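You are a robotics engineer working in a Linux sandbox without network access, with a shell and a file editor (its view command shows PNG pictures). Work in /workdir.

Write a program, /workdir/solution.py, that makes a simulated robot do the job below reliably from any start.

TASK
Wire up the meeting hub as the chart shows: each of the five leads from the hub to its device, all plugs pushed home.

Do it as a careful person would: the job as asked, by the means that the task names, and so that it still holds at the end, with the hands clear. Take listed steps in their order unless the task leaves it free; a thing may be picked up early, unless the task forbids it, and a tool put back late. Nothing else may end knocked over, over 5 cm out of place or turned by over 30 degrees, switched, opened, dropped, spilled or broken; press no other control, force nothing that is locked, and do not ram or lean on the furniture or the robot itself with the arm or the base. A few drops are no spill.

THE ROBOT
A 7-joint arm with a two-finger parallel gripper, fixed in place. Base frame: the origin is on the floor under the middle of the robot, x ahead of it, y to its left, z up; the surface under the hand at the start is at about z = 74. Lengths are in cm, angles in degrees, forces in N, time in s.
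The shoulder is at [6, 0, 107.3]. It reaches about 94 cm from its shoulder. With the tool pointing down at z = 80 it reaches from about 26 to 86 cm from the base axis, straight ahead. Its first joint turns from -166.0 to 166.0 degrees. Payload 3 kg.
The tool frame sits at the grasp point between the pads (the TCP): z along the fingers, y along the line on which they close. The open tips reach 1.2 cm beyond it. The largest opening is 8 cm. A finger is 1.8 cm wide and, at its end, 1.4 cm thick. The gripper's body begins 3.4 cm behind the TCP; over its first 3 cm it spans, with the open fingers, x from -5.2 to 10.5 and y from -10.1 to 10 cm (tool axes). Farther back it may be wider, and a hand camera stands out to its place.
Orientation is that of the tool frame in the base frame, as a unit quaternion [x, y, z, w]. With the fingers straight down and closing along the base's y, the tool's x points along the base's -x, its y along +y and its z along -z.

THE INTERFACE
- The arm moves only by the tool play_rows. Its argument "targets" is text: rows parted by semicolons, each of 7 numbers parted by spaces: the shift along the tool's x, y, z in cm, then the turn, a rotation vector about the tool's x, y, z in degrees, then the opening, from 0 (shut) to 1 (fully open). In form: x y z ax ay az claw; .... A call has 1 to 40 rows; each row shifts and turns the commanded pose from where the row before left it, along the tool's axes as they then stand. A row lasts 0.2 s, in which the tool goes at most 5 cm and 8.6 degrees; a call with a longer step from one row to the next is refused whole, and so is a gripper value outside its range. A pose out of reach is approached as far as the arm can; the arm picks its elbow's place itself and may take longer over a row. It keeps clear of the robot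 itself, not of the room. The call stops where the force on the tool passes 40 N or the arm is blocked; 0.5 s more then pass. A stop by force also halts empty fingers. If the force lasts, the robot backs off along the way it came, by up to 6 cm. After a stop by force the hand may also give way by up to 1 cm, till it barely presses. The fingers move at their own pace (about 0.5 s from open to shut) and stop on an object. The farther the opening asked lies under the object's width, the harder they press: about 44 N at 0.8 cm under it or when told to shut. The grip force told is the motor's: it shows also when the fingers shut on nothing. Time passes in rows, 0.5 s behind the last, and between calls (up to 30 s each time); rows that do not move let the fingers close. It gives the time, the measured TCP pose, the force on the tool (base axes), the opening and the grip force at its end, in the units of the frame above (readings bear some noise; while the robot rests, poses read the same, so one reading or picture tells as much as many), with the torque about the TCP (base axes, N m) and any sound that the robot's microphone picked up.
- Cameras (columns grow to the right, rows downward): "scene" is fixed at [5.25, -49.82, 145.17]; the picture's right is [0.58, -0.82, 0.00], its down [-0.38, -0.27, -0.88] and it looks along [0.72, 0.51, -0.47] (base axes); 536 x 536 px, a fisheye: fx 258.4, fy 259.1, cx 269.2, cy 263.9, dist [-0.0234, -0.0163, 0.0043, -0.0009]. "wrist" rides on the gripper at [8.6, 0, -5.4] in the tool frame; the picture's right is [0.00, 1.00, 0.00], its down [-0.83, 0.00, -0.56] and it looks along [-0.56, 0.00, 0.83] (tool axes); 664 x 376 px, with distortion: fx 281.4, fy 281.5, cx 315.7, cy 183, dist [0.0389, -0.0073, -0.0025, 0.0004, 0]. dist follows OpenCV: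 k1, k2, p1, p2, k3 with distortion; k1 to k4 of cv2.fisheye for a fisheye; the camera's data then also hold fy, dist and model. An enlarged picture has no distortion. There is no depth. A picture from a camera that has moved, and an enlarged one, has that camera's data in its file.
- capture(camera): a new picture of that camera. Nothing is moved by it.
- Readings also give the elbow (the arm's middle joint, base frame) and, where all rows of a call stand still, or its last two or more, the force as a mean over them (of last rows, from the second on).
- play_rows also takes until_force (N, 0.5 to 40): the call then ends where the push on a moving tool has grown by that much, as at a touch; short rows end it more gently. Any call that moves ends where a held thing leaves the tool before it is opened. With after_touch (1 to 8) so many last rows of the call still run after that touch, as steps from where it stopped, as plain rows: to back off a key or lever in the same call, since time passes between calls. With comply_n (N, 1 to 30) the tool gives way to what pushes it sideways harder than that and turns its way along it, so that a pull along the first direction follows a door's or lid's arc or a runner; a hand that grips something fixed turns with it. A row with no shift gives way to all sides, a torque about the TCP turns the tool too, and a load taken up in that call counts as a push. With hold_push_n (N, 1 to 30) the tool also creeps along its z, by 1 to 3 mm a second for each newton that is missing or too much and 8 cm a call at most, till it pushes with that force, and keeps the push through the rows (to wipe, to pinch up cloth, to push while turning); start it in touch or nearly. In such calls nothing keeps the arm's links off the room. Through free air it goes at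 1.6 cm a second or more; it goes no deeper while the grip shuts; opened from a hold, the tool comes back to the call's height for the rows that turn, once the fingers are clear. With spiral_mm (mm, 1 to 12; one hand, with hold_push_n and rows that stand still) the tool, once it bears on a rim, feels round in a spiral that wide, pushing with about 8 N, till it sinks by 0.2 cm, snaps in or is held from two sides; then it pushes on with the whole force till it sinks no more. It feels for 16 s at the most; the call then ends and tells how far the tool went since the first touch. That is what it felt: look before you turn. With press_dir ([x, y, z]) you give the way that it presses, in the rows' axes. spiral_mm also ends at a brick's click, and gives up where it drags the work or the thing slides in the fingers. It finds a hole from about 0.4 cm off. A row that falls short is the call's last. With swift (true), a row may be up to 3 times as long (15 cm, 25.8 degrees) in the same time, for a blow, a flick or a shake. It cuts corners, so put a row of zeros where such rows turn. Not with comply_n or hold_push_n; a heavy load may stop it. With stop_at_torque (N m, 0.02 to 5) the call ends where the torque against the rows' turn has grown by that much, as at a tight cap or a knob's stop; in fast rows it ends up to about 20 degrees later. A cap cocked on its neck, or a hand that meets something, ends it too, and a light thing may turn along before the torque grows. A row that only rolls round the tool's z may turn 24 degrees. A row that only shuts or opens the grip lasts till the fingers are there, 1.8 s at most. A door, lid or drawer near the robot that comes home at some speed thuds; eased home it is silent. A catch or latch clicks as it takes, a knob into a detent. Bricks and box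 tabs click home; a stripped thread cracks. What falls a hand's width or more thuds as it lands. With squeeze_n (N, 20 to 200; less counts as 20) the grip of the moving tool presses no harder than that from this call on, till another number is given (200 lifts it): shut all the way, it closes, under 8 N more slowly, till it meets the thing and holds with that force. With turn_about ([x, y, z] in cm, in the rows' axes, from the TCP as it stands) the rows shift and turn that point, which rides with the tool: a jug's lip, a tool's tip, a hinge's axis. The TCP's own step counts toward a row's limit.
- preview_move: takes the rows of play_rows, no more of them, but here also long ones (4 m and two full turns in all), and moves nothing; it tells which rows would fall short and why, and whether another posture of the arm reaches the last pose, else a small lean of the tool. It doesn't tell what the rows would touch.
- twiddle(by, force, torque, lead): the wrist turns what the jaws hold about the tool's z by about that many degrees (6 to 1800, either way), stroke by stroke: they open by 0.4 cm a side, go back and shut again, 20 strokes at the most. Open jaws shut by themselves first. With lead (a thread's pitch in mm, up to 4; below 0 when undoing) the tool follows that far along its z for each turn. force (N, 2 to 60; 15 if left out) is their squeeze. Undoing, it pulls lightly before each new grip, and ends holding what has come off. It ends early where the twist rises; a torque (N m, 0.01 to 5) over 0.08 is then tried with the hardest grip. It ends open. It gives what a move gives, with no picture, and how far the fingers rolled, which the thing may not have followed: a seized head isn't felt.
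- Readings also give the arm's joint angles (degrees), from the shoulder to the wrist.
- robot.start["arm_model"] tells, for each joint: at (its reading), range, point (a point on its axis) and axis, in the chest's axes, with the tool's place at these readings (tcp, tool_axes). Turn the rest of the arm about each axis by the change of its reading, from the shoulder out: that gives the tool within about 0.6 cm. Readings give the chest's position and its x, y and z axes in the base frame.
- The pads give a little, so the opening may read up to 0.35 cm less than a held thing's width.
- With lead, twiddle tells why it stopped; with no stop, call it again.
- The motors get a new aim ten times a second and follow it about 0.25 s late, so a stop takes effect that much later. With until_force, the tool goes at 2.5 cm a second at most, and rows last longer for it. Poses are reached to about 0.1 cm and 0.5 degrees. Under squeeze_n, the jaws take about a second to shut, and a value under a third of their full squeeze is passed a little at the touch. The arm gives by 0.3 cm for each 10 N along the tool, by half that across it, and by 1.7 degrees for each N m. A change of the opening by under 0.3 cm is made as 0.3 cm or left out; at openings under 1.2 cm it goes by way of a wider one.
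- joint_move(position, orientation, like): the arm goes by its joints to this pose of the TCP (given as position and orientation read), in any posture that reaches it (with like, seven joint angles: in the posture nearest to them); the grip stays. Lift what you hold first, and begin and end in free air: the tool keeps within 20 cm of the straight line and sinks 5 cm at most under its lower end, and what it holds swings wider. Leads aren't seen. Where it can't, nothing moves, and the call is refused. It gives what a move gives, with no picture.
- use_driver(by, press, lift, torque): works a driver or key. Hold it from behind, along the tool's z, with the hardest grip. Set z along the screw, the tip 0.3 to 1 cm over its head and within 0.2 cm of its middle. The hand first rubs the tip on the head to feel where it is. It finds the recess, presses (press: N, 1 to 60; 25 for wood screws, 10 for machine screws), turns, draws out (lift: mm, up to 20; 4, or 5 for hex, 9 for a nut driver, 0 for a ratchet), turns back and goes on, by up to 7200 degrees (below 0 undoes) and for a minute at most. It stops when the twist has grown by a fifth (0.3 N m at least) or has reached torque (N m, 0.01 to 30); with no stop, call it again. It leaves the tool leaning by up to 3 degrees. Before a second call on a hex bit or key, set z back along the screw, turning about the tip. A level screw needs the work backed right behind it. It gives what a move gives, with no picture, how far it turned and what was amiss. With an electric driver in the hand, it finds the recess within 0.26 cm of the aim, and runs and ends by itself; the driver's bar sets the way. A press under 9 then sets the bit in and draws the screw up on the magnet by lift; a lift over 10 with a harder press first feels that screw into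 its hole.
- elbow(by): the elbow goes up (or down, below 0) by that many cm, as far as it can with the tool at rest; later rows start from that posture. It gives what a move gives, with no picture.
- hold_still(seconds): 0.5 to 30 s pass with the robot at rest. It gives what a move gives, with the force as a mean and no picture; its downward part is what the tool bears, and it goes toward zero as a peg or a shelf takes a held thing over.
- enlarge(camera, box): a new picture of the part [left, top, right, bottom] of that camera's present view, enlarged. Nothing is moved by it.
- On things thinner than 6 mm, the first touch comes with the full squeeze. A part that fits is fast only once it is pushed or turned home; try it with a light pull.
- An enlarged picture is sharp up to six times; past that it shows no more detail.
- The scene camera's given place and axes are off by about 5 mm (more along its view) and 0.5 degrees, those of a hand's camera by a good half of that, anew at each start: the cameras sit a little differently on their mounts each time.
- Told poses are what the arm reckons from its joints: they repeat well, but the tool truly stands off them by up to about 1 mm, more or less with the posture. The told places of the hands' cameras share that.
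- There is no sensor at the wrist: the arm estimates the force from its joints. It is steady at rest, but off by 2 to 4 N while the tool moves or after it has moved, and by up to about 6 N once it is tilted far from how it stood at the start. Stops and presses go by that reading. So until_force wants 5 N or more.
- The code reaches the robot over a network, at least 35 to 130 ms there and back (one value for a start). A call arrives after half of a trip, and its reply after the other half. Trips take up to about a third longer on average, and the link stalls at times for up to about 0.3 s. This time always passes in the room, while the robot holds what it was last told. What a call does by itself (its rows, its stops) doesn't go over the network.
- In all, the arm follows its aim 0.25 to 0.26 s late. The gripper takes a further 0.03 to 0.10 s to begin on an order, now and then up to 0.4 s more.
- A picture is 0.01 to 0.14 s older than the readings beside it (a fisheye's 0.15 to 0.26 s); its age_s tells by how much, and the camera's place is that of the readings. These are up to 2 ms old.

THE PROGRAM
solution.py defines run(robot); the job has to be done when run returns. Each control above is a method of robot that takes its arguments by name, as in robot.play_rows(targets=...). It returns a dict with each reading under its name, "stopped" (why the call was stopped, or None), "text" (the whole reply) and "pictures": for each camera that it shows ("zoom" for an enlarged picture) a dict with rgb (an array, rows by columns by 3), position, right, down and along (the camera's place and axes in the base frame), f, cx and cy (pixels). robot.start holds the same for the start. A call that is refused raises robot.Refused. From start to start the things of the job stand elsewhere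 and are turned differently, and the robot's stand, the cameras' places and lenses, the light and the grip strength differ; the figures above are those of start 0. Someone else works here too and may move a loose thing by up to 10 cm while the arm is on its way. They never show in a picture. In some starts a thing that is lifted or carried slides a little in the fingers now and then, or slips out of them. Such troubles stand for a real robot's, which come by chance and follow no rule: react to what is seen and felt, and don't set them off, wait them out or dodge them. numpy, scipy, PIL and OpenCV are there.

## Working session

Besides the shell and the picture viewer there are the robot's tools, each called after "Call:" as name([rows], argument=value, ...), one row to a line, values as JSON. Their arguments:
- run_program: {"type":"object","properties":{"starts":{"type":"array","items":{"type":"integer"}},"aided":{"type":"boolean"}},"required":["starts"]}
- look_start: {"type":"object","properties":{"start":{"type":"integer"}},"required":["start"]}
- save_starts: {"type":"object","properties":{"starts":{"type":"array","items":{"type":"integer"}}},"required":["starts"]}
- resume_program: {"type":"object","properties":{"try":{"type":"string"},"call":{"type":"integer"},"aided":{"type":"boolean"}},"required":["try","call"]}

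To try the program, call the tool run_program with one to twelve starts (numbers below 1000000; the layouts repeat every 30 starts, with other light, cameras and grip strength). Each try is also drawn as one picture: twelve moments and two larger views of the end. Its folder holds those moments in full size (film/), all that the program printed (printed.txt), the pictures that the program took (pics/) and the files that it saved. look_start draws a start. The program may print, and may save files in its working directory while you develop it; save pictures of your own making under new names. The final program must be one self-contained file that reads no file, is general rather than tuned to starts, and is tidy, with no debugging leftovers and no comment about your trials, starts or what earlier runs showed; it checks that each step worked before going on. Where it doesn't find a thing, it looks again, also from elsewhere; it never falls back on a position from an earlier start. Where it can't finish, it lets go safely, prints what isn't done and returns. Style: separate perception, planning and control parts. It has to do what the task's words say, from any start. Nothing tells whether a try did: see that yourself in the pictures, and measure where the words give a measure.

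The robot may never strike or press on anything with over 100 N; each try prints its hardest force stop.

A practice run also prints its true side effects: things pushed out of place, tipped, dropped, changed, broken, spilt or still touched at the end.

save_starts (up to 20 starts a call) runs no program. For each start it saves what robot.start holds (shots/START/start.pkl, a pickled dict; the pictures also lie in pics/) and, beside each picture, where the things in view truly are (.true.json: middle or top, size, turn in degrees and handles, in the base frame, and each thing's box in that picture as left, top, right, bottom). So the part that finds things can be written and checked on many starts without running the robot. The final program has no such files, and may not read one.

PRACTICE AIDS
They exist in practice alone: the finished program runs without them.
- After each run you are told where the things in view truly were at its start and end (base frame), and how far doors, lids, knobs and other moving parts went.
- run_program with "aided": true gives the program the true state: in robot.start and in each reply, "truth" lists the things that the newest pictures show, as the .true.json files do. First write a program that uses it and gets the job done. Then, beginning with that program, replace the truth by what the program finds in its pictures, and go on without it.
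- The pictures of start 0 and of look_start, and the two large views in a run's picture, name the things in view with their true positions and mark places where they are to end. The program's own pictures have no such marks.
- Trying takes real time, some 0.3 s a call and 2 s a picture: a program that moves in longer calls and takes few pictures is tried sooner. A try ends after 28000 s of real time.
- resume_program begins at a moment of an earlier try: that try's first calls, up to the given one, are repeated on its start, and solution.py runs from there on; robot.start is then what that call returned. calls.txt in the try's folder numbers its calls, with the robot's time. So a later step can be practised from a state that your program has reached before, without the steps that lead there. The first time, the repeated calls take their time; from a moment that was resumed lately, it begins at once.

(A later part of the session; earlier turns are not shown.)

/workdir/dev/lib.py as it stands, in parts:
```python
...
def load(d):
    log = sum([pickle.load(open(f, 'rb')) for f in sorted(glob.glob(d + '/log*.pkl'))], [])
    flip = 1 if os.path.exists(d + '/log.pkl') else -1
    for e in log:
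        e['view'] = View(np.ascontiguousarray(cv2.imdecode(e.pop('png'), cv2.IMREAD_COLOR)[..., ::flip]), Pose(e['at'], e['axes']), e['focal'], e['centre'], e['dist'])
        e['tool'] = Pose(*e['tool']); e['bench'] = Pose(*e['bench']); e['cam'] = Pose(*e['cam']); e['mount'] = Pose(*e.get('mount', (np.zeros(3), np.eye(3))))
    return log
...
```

Call:
run_program(starts=[180,181,194,199,200,202])

```text
start 180: the simulator could not run this start; take another

start 181: the program ran to its end; ended at 445 s after 617 calls; force stops 0; side effects: none; picture: runs/014_start181/film.png
truly, at the start (base frame, cm): green lead middle [50.5, 31.9, 74.3]; green plug middle [65.4, 29.0, 74.6], turned -122.0 degrees; green plug middle [59.6, 19.7, 74.6], turned -122.0 degrees; red lead middle [42.3, 40.6, 74.3]; red plug middle [57.1, 44.1, 74.6], turned -98.0 degrees; red plug middle [55.5, 33.2, 74.6], turned -98.0 degrees; orange lead middle [44.2, -14.6, 74.3]; orange plug middle [56.4, -5.6, 74.6], turned -75.0 degrees; orange plug middle [59.3, -16.2, 74.6], turned -75.0 degrees; white lead middle [50.4, 11.4, 74.2]; white plug middle [65.3, 10.7, 74.5], turned -114.0 degrees; white plug middle [60.8, 0.7, 74.5], turned -114.0 degrees; yellow lead middle [43.7, -18.3, 74.4]; yellow plug middle [57.2, -11.4, 74.6], turned -85.0 degrees; yellow plug middle [58.2, -22.4, 74.6], turned -85.0 degrees
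truly, at the end (base frame, cm): green lead middle [53.0, 24.0, 74.9]; green plug middle [65.5, 29.0, 74.6], turned -121.0 degrees; green plug middle [66.9, 13.8, 77.2], turned -90.0 degrees; red lead middle [49.6, 33.7, 74.9]; red plug middle [66.9, 27.5, 77.2], turned -90.0 degrees; red plug middle [55.7, 31.8, 74.6], turned -80.0 degrees; orange lead middle [49.7, -12.7, 74.7]; orange plug middle [59.3, -3.8, 74.6], turned -80.0 degrees; orange plug middle [66.8, -14.5, 77.2], turned -90.0 degrees; white lead middle [53.2, -11.5, 74.5]; white plug middle [64.4, 8.0, 74.5], turned -33.0 degrees; white plug middle [62.3, -28.9, 74.5], turned -117.0 degrees; yellow lead middle [55.2, -19.7, 75.4]; yellow plug middle [66.8, -3.8, 77.2], turned -90.0 degrees; yellow plug middle [66.8, -36.2, 77.2], turned -90.0 degrees; sticky note pad middle [88.2, -34.0, 74.5], turned -86.0 degrees
Trouble with the white lead at its device: a pose was not reached
Trouble: a place is out of reach
Trouble: a place is out of reach
Trouble: a place is out of reach
Trouble: a place is out of reach
Trouble: a place is out of reach
Trouble: a place is out of reach
Trouble: a place is out of reach
Trouble: a place is out of reach
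Trouble: a place is out of reach
Trouble: a place is out of reach
Trouble: a place is out of reach
Trouble: a place is out of reach
Trouble: a place is out of reach
Trouble: a place is out of reach
Trouble: a place is out of reach
Trouble: a place is out of reach
Trouble: a place is out of reach
Trouble: a place is out of reach
Trouble: a place is out of reach
Trouble: a place is out of reach
Trouble: a place is out of reach
Trouble: a place is out of reach
Trouble: a place is out of reach
Trouble: a place is out of reach
Trouble: a place is out of reach
Trouble: a place is out of reach
Trouble: a place is out of reach
Trouble: a place is out of reach
Trouble: a place is out of reach
Trouble: a place is out of reach
Trouble: a place is out of reach
Trouble: a place is out of reach
Trouble: a place is out of reach
Trouble: a place is out of reach
Trouble: a place is out of reach
Trouble: a place is out of reach
Trouble: a place is out of reach
Trouble: a place is out of reach
Trouble: a place is out of reach
Trouble: a place is out of reach
Trouble: a place is out of reach
Trouble: a place is out of reach
Trouble: a place is out of reach
Trouble: a place is out of reach
Trouble: a place is out of reach
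Trouble: a place is out of reach
Trouble: a place is out of reach
Trouble: a place is out of reach
Trouble: a place is out of reach
Trouble: a place is out of reach
Trouble: a place is out of reach
Trouble: a place is out of reach
Trouble: a place is out of reach
Trouble: a place is out of reach
Not done: the green lead at its device, the red lead at the hub, the orange lead at the hub, the white lead at the hub, the white lead at its device.

start 194: the simulator could not run this start; take another

start 199: the program ran to its end; ended at 23 s after 23 calls; force stops 0; side effects: none; picture: runs/014_start199/film.png
truly, at the start (base frame, cm): green lead middle [36.5, 25.5, 74.3]; green plug middle [51.4, 22.9, 74.6], turned -121.0 degrees; green plug middle [45.8, 13.4, 74.6], turned -120.0 degrees; red lead middle [44.3, 28.4, 74.5]; red plug middle [54.7, 38.0, 74.6], turned -60.0 degrees; red plug middle [60.2, 28.5, 74.6], turned -60.0 degrees; orange lead middle [42.1, -10.8, 74.3]; orange plug middle [55.5, -3.7, 74.6], turned -84.0 degrees; orange plug middle [56.7, -14.7, 74.6], turned -84.0 degrees; white lead middle [40.3, 14.9, 74.2]; white plug middle [54.8, 17.6, 74.5], turned -102.0 degrees; white plug middle [53.0, 6.7, 74.5], turned -101.0 degrees; yellow lead middle [40.1, -29.9, 74.3]; yellow plug middle [55.2, -28.6, 74.6], turned -106.0 degrees; yellow plug middle [52.1, -39.1, 74.6], turned -106.0 degrees
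truly, at the end (base frame, cm): green lead middle [36.5, 25.5, 74.3]; green plug middle [51.4, 22.9, 74.6], turned -121.0 degrees; green plug middle [45.8, 13.4, 74.6], turned -120.0 degrees; red lead middle [44.3, 28.4, 74.5]; red plug middle [54.7, 38.0, 74.6], turned -60.0 degrees; red plug middle [60.2, 28.5, 74.6], turned -60.0 degrees; orange lead middle [42.1, -10.8, 74.3]; orange plug middle [55.5, -3.7, 74.6], turned -84.0 degrees; orange plug middle [56.7, -14.7, 74.6], turned -84.0 degrees; white lead middle [40.3, 14.9, 74.2]; white plug middle [54.8, 17.6, 74.5], turned -102.0 degrees; white plug middle [53.0, 6.7, 74.5], turned -101.0 degrees; yellow lead middle [40.1, -29.9, 74.3]; yellow plug middle [55.2, -28.6, 74.6], turned -106.0 degrees; wiring chart middle [83.3, -6.8, 87.3], turned -92.0 degrees
Stopped: a pose was not reached
Not done: no lead is plugged in.

start 200: the program ran to its end; ended at 354 s after 545 calls; force stops 0; side effects: none; picture: runs/014_start200/film.png
truly, at the start (base frame, cm): green lead middle [15.3, 37.1, 74.1]; green plug middle [26.8, 46.8, 74.6], turned -25.0 degrees; red lead middle [14.1, 51.3, 74.4]; red plug middle [23.1, 63.3, 74.6], turned -16.0 degrees; orange lead middle [42.6, 26.7, 74.3]; orange plug middle [44.3, 41.7, 74.6], turned -27.0 degrees; orange plug middle [54.0, 36.6, 74.6], turned -27.0 degrees; white lead middle [23.0, 44.4, 74.3]; white plug middle [35.1, 53.1, 74.5], turned -75.0 degrees; white plug middle [37.9, 42.5, 74.5], turned -73.0 degrees; yellow lead middle [66.0, 20.5, 74.3]
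truly, at the end (base frame, cm): green lead middle [17.2, 36.1, 74.1]; red lead middle [19.6, 50.1, 74.8]; orange lead middle [37.8, 37.5, 75.4]; orange plug middle [54.0, 40.6, 77.2], turned -45.0 degrees; white lead middle [38.6, 32.1, 74.3]; white plug middle [59.2, 26.8, 74.5], turned -70.0 degrees; yellow lead middle [66.0, 20.5, 74.3]; yellow plug middle [70.9, 34.8, 74.6], turned -40.0 degrees; sticky note pad middle [82.9, 41.9, 74.5], turned -41.0 degrees; sticky note pad middle [90.6, 34.1, 74.5], turned -52.0 degrees; sticky note pad middle [89.9, 48.9, 74.5], turned -48.0 degrees
Trouble with the white lead at its device: a pose was not reached
Trouble: a place is out of reach
Trouble: a place is out of reach
Trouble: a place is out of reach
Trouble: a place is out of reach
Trouble: a place is out of reach
Trouble: a place is out of reach
Trouble: a place is out of reach
Trouble: a place is out of reach
Trouble: a place is out of reach
Trouble: a place is out of reach
Trouble: a place is out of reach
Trouble: a place is out of reach
Trouble: a place is out of reach
Trouble: a place is out of reach
Trouble: a place is out of reach
Trouble: a place is out of reach
Trouble: a place is out of reach
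Trouble: a place is out of reach
Trouble: a place is out of reach
Trouble: a place is out of reach
Trouble: a place is out of reach
Trouble: a place is out of reach
Trouble: a place is out of reach
Trouble: a place is out of reach
Trouble: a place is out of reach
Trouble: a place is out of reach
Trouble: a place is out of reach
Trouble: a place is out of reach
Trouble: a place is out of reach
Trouble: a place is out of reach
Trouble: a place is out of reach
Trouble: a place is out of reach
Trouble: a place is out of reach
Trouble: a place is out of reach
Trouble: a place is out of reach
Trouble: a place is out of reach
Trouble: a place is out of reach
Trouble: a place is out of reach
Trouble: a place is out of reach
Trouble: a place is out of reach
Trouble: a place is out of reach
Trouble: a place is out of reach
Trouble: a place is out of reach
Trouble: a place is out of reach
Trouble: a place is out of reach
Trouble: a place is out of reach
Trouble: a place is out of reach
Trouble: a place is out of reach
Trouble: a place is out of reach
Trouble: a place is out of reach
Trouble: a place is out of reach
Trouble: a place is out of reach
Trouble: a place is out of reach
Trouble: a place is out of reach
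Trouble: a place is out of reach
Trouble: a place is out of reach
Not done: the green lead at its device, the red lead at its device, the green lead at the hub, the white lead at the hub, the yellow lead at the hub, the white lead at its device, the yellow lead at its device.

start 202: the program ran to its end; ended at 758 s after 628 calls; force stops 2, the hardest at 50 N; side effects: none; picture: runs/014_start202/film.png
truly, at the start (base frame, cm): green lead middle [10.6, 51.8, 74.3]; green plug middle [16.7, 65.6, 74.6], turned -45.0 degrees; green plug middle [24.5, 57.9, 74.6], turned -45.0 degrees; red lead middle [7.7, 58.8, 74.3]; red plug middle [16.3, 71.3, 74.6], turned -56.0 degrees; red plug middle [22.5, 62.2, 74.6], turned -56.0 degrees; orange lead middle [47.2, 31.3, 74.3]; white lead middle [28.1, 36.3, 74.2]; white plug middle [29.0, 51.2, 74.5], turned -25.0 degrees; white plug middle [38.9, 46.5, 74.5], turned -25.0 degrees; yellow lead middle [31.4, 12.6, 74.0]; yellow plug middle [39.1, 25.5, 74.6], turned -52.0 degrees; yellow plug middle [45.9, 16.7, 74.6], turned -52.0 degrees
truly, at the end (base frame, cm): green lead middle [12.8, 57.5, 75.5]; red lead middle [15.8, 53.4, 75.3]; orange lead middle [38.2, 32.6, 75.5]; orange plug middle [50.5, 37.1, 77.2], turned -45.0 degrees; white lead middle [39.3, 30.0, 75.3]; white plug middle [39.6, 47.5, 77.2], turned -45.0 degrees; white plug middle [57.7, 29.4, 77.2], turned -45.0 degrees; yellow lead middle [45.0, 26.4, 75.8]; yellow plug middle [42.9, 44.5, 77.2], turned -43.0 degrees; yellow plug middle [65.7, 21.7, 77.2], turned -47.0 degrees; sticky note pad middle [79.3, 38.3, 74.5], turned -41.0 degrees; sticky note pad middle [87.1, 30.6, 74.5], turned -52.0 degrees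; sticky note pad middle [86.4, 45.4, 74.5], turned -48.0 degrees; sticky note pad middle [94.2, 37.6, 74.5], turned -39.0 degrees
Trouble: stopped in row 4: the force on the tool passed its limit at 50 N (the readings are from after the stop)
Trouble: a pose was not reached
All ten plugs are home.
```

```bash
cd /workdir; for s in 181 200; do echo == $s; grep -vE "push|fit|out of reach" runs/014_start$s/notes.txt | cut -c1-140 | tail -12; done; echo == 199; cat runs/014_start199/notes.txt; cut -c1-330 runs/014_start199/replies.txt | tail -8
```

```text
== 181
[236 278s] END the red lead at its device [-11.1  42.2   0.6] -8 0
[237 278s] grasp 42 0.0 open 2.8 gap 0.0 back 2 Hold(lean=28, setback=2.85, cost=0.0)
[242 286s] grip 1.12 [ 0.04 -0.18  0.05] [ 1.7 -1.2  0. ] [55.5, 46.2, -14.6, 105.8, -46.4, 17.2, 98.1]
[245 296s] plate [ 0.01  0.04 -0.06] [44.4, 35.1, -16.6, 117.2, -50.6, 7.2, 82.0]
[248 297s] held [ 0.08  0.07 -0.03] [-0.3  0.7  0.5] 1.12
[252 307s] in [-0.35 -0.04 -0.05] [ 0.7 -1.  -1.4] []
[276 328s] END the white lead at its device [-7.2 -1.3  0.5] -24 0
[277 328s] grasp 42 0.0 open 3.3 gap 0.0 back 2 Hold(lean=28, setback=2.85, cost=0.0)
[283 338s] grip 1.61 [ 0.18 -0.03  0.05] [ 0.6 -0.5 -0.5] [40.5, 44.9, -41.6, 135.3, -36.2, -19.6, 75.1]
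[286 355s] plate [ 0.04  0.02 -0.03] [-29.5, 48.0, -14.7, 90.3, -121.8, -32.9, 94.8]
[288 356s] TROUBLE a pose was not reached
[617 445s] wall 552 cpu 13
== 200
[151 174s] END the red lead at the hub [-7.1 21.4  0.6] 29 0
[152 174s] grasp 75 1.0 open 2.8 gap 0.0 back 7 Hold(lean=15, setback=2.1, cost=0.0)
[157 183s] grip 1.1 [ 0.21  0.02 -0.12] [ 1.8  1.2 -2.1] [83.8, 43.7, -7.2, 111.6, 18.5, 10.4, -12.0]
[161 194s] plate [ 0.04  0.07 -0.06] [87.0, 33.4, -17.4, 120.1, 8.5, 14.3, 20.4]
[164 196s] held [-0.01 -0.    0.1 ] [-0.2  0.6  0. ] 1.1
[168 204s] in [-0.35 -0.06 -0.08] [ 3.7 -0.8 -1.1] []
[191 226s] END the white lead at its device [-10.5  -4.    0.5] -28 0
[192 226s] grasp 42 0.0 open 3.3 gap 0.0 back 2 Hold(lean=28, setback=2.85, cost=0.0)
[198 237s] grip 1.6 [ 0.    0.06 -0.16] [ 2.5 -1.6  0.7] [99.2, 46.9, -49.1, 132.2, -59.3, -14.7, 110.6]
[202 255s] plate [ 0.   -0.02 -0.02] [31.7, 41.9, -23.6, 106.3, -103.2, -29.0, 84.2]
[204 256s] TROUBLE a pose was not reached
[545 354s] wall 443 cpu 9
== 199
[22 22s] mount 35 [ 0.09 -0.34 -0.22] [-0.09 -0.14  0.22] 0.005
[23 23s] wall 19 cpu 1
11 play_rows {} 9 | t: 11.8 | position: [46.34, 13.89, 93.67] | wrist_force: [-0.4, -0.7, -0.2] | gripper_width: 8.0 | grip_force: 0.1 | joint angles: [-3.2, -10.3, 23.6, 153.7, 4.2, 30.8, 16.5] | joints allow a turn about the tool's z of: [140.0, -230.0]
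13 play_rows {} 6 | t: 13.7 | position: [50.35, 5.4, 86.43] | wrist_force: [-0.1, -0.2, 0.4] | gripper_width: 8.0 | grip_force: 0.0 | joint angles: [-19.5, 5.9, 21.8, 150.8, -63.3, 14.8, 95.3] | joints allow a turn about the tool's z of: [20.0, -310.0]
15 play_rows {} 6 | t: 15.6 | position: [50.69, -0.01, 84.29] | wrist_force: [-0.2, -1.6, -0.9] | gripper_width: 8.0 | grip_force: 0.0 | joint angles: [-35.5, 16.0, 23.4, 140.9, -122.8, 0.0, 108.1] | joints allow a turn about the tool's z of: [50.0, -360.0]
17 play_rows {} 6 | t: 17.4 | position: [50.32, -5.55, 86.41] | wrist_force: [-1.6, 0.8, -0.7] | gripper_width: 8.0 | grip_force: 0.1 | joint angles: [-17.0, 20.6, -5.3, 127.9, -135.2, -26.5, 85.4] | joints allow a turn about the tool's z of: [50.0, -320.0]
19 play_rows {} 6 | t: 18.7 | position: [48.35, -9.76, 89.82] | wrist_force: [-1.7, -0.9, -0.1] | gripper_width: 8.0 | grip_force: 0.0 | joint angles: [-3.1, 17.3, -20.1, 124.4, -151.7, -32.5, 118.4] | out of reach, approached as far as the arm can: row 3 (row 3: joint 6, 7 at its end (1 is at the shoulder); short by 1.3 cm and 
20 play_rows {} 8 | t: 21.1 | position: [42.62, 2.38, 92.77] | wrist_force: [-1.2, -0.6, 0.9] | gripper_width: 8.0 | grip_force: 0.1 | joint angles: [102.1, 56.6, -94.3, 142.0, -139.4, -31.3, 119.9] | joints allow a turn about the tool's z of: [0.0, -350.0]
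21 elbow {'by': 15} 1 | t: 21.9 | position: [42.62, 2.36, 92.77] | wrist_force: [-1.3, -0.6, 0.9] | gripper_width: 8.0 | grip_force: 0.1 | joint angles: [102.1, 56.6, -94.3, 142.0, -139.4, -31.3, 119.9] | out of reach, approached as far as the arm can: row 1
23 play_rows {} 11 | t: 22.9 | position: [42.87, 3.27, 92.39] | wrist_force: [-0.7, 0.0, 1.2] | gripper_width: 8.0 | grip_force: 0.1 | joint angles: [101.8, 56.8, -93.8, 141.4, -137.5, -32.1, 119.9] | out of reach, approached as far as the arm can: row 1 (row 1: joint 6, 7 at its end (1 is at the shoulder); short by 2.6 cm and 4
```

```bash
cd /workdir && grep -vE "push|fit" runs/014_start202/notes.txt | cut -c1-140 | grep -vE " in |held|plate"; grep -nE "passed its limit" runs/014_start202/replies.txt | cut -c1-300
```

```text
[21 21s] mount 40 [-0.06 -0.01 -0.01] [0.03 0.25 0.05] 0.011
[43 39s] bench [39.66 49.41 74.06] 45.02 [1.000e-01 7.868e+01 4.000e-02]
[47 44s] chart 4 ['growy', 'growy']
[66 60s] END the green lead at the hub [-4.9 16.7  0.6] 0 0
[67 60s] grasp 93 0.0 open 2.8 gap 0.0 back 2 Hold(lean=15, setback=2.1, cost=0.0)
[72 68s] grip 1.12 [-0.05 -0.01 -0.07] [-0.1  0.8  1.4] [72.8, 38.5, -2.5, 120.2, -30.8, 9.5, 55.8]
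[106 110s] END the white lead at the hub [-6.1  8.8  0.5] 20 0
[107 110s] grasp 81 0.1 open 2.8 gap 0.0 back 2 Hold(lean=15, setback=2.1, cost=0.0)
[112 118s] grip 1.61 [ 0.2   0.08 -0.04] [ 0.1 -0.7  0.9] [68.4, 35.1, -0.8, 131.2, 10.1, -1.6, -7.1]
[146 160s] END the green lead at its device [-4.9 27.6  0.6] 8 0
[147 160s] grasp 42 0.0 open 2.8 gap 0.0 back 2 Hold(lean=28, setback=2.85, cost=0.0)
[153 169s] grip 1.12 [ 0.1  -0.1  -0.05] [ 0.6 -0.2  1.9] [101.7, 46.8, -23.4, 113.7, -31.5, -1.2, 67.7]
[188 215s] END the red lead at its device [-1.7 32.1  0.6] None 0
[188 215s] grasp 0 None
[188 215s] grasp 0 None
[189 215s] drag 4.7 [-6.3 33.   1.2] -11 [-16.4  32.1   1.2] 0
[194 224s] grip 0.33 [ 0.15 -0.05 -0.03] [-0.6  0.5  1.8] [89.4, 50.5, -4.9, 91.7, 5.3, 38.0, 47.7]
[216 248s] END the red lead at its device [-11.2  32.    0.6] -1 0
[217 248s] grasp 42 0.0 open 2.8 gap 0.0 back 2 Hold(lean=28, setback=2.85, cost=0.0)
[223 257s] grip 1.1 [ 0.01  0.14 -0.06] [-0.1 -0.2  1.3] [112.5, 45.2, -25.6, 114.8, -36.3, 6.7, 88.1]
[260 300s] END the red lead at the hub [-3.4 21.2  0.6] 0 0
[261 300s] grasp 30 0.8 open 2.8 gap 0.0 back 2 Hold(lean=28, setback=2.85, cost=0.8)
[267 309s] grip 1.1 [ 0.08  0.2  -0.06] [ 0.1 -0.4  0.4] [94.1, 44.4, -22.8, 114.5, -54.6, 0.1, 89.9]
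[304 356s] END the yellow lead at its device [-18.9 -27.5   0.6] -7 0
[305 356s] grasp 42 1.0 open 3.1 gap 0.0 back 7 Hold(lean=28, setback=2.85, cost=0.0)
[310 364s] grip 1.42 [ 0.12  0.08 -0.05] [0.5 1.2 1.4] [52.7, 26.7, -23.5, 142.4, 141.2, 19.7, -143.7]
[347 416s] END the yellow lead at the hub [-17.5 -16.6   0.6] -7 0
[348 416s] grasp 105 1.0 open 3.1 gap 0.0 back 7 Hold(lean=15, setback=2.1, cost=0.0)
[353 424s] grip 1.44 [-0.18 -0.06 -0.05] [ 0.6 -0.9  0.3] [30.4, 26.5, 9.5, 157.2, 13.3, -18.6, -12.9]
[388 473s] END the orange lead at its device [ -0.3 -23.1   0.5] None 0
[388 473s] grasp 0 None
[388 473s] grasp 0 None
[389 473s] drag 6.2 [ -6.5 -24.9   1.2] 14 [-16.5 -23.1   1.2] 0
[394 482s] grip 0.31 [ 0.11 -0.12 -0.03] [ 0.2 -0.2  1.1] [37.4, 33.7, -6.0, 126.3, 9.8, 20.1, -36.0]
[416 507s] END the orange lead at its device [ -2.1 -22.9   0.6] 18 0
[417 507s] grasp 18 0.5 open 3.2 gap 0.0 back 2 Hold(lean=28, setback=2.85, cost=0.0)
[423 516s] grip 1.1 [-0.1  -0.21 -0.05] [0.4 1.  0.7] [20.6, 39.4, 18.1, 115.5, 111.5, -1.3, -134.0]
[459 557s] END the orange lead at the hub [ -0.5 -11.8   0.5] None 0
[459 557s] grasp 0 None
[459 557s] grasp 0 None
[460 557s] drag 7.2 [-7.5 -9.7  1.2] -22 [-17.5 -14.8   1.2] 10
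[465 566s] grip 0.33 [ 0.05 -0.1  -0.04] [-0.1 -0.1  0.6] [52.7, 31.1, -5.0, 131.9, 8.2, 17.0, 17.8]
[480 585s] TROUBLE a pose was not reached
[500 601s] END the orange lead at the hub [ -6.3 -11.6   0.6] 34 0
[501 601s] grasp 51 1.5 open 3.2 gap 0.0 back 7 Hold(lean=15, setback=2.1, cost=0.0)
[506 610s] grip 1.13 [-0.07  0.09 -0.02] [-0.4  0.3  2. ] [33.8, 32.4, 13.8, 135.9, 33.9, -1.4, -59.8]
[541 660s] END the white lead at its device [-24.3  -6.3   0.5] None 0
[541 660s] grasp 0 None
[541 660s] grasp 0 None
[542 660s] drag 3.7 [-21.7  -9.    1.2] 158 [-24.3 -15.    1.2] -90
[547 668s] grip 0.33 [ 0.08  0.17 -0.02] [0.8 0.4 0.9] [63.1, 21.4, -5.9, 155.4, 38.1, 3.5, -4.0]
[570 693s] END the white lead at its device [-7.9 -7.4  0.5] 48 0
[571 693s] grasp 24 3.0 open 3.3 gap 0.5 back 7 Hold(lean=28, setback=2.85, cost=0.0)
[576 701s] grip 1.59 [-0.   -0.21 -0.08] [1.3 0.7 0. ] [55.6, 29.3, -6.0, 132.1, 96.8, 21.5, -135.7]
[598 740s] seated green [ 0.13 -0.01  0.  ] 0.91 [ 0.  21.7  0. ]
[602 743s] seated red [ 0.14  0.04 -0.05] 0.86 [ 0.  34.9  0. ]
[605 745s] seated green [ 0.21 -0.02 -0.02] 0.88 [ 0. 18.  0.]
[608 747s] seated red [ 0.16 -0.03 -0.05] 0.86 [ 0.  31.6  0. ]
[611 748s] seated orange [ 0.15 -0.02 -0.01] 0.9 [ 0.  33.3  0. ]
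[614 749s] seated white [ 0.09 -0.02 -0.02] 0.91 [ 8.  14.1  7.9]
[617 751s] seated yellow [ 0.04 -0.11 -0.01] 0.82 [ 0.  27.1  0. ]
[620 752s] seated orange [ 0.13 -0.06 -0.03] 0.89 [ 0.  35.4  0. ]
[623 754s] seated white [ 0.15  0.01 -0.03] 0.9 [ 7.  12.9  7.6]
[627 757s] seated yellow [ 0.16  0.16 -0.  ] 0.88 [ 0.  30.5  0. ]
[628 758s] wall 1108 cpu 25
263:352 play_rows {'until_force': 6} 6 | t: 422.8 | position: [38.49, 24.79, 75.4] | wrist_force: [1.5, 0.6, 2.0] | gripper_width: 3.09 | grip_force: 0.1 | joint angles: [30.4, 26.5, 9.5, 157.2, 13.3, -18.6, -12.9] | joints allow a turn about the tool's z of: [190.0, -280.0] | stops so far: 1, the h
358:471 play_rows {} 8 | t: 578.0 | position: [42.9, 23.54, 86.0] | wrist_force: [-0.2, 0.5, 0.8] | gripper_width: 8.0 | grip_force: 0.0 | joint angles: [33.9, 5.9, -1.1, 148.2, -3.8, 27.9, -12.4] | joints allow a turn about the tool's z of: [130.0, -190.0] | stops so far: 2, the hardest at 50 N | s
```

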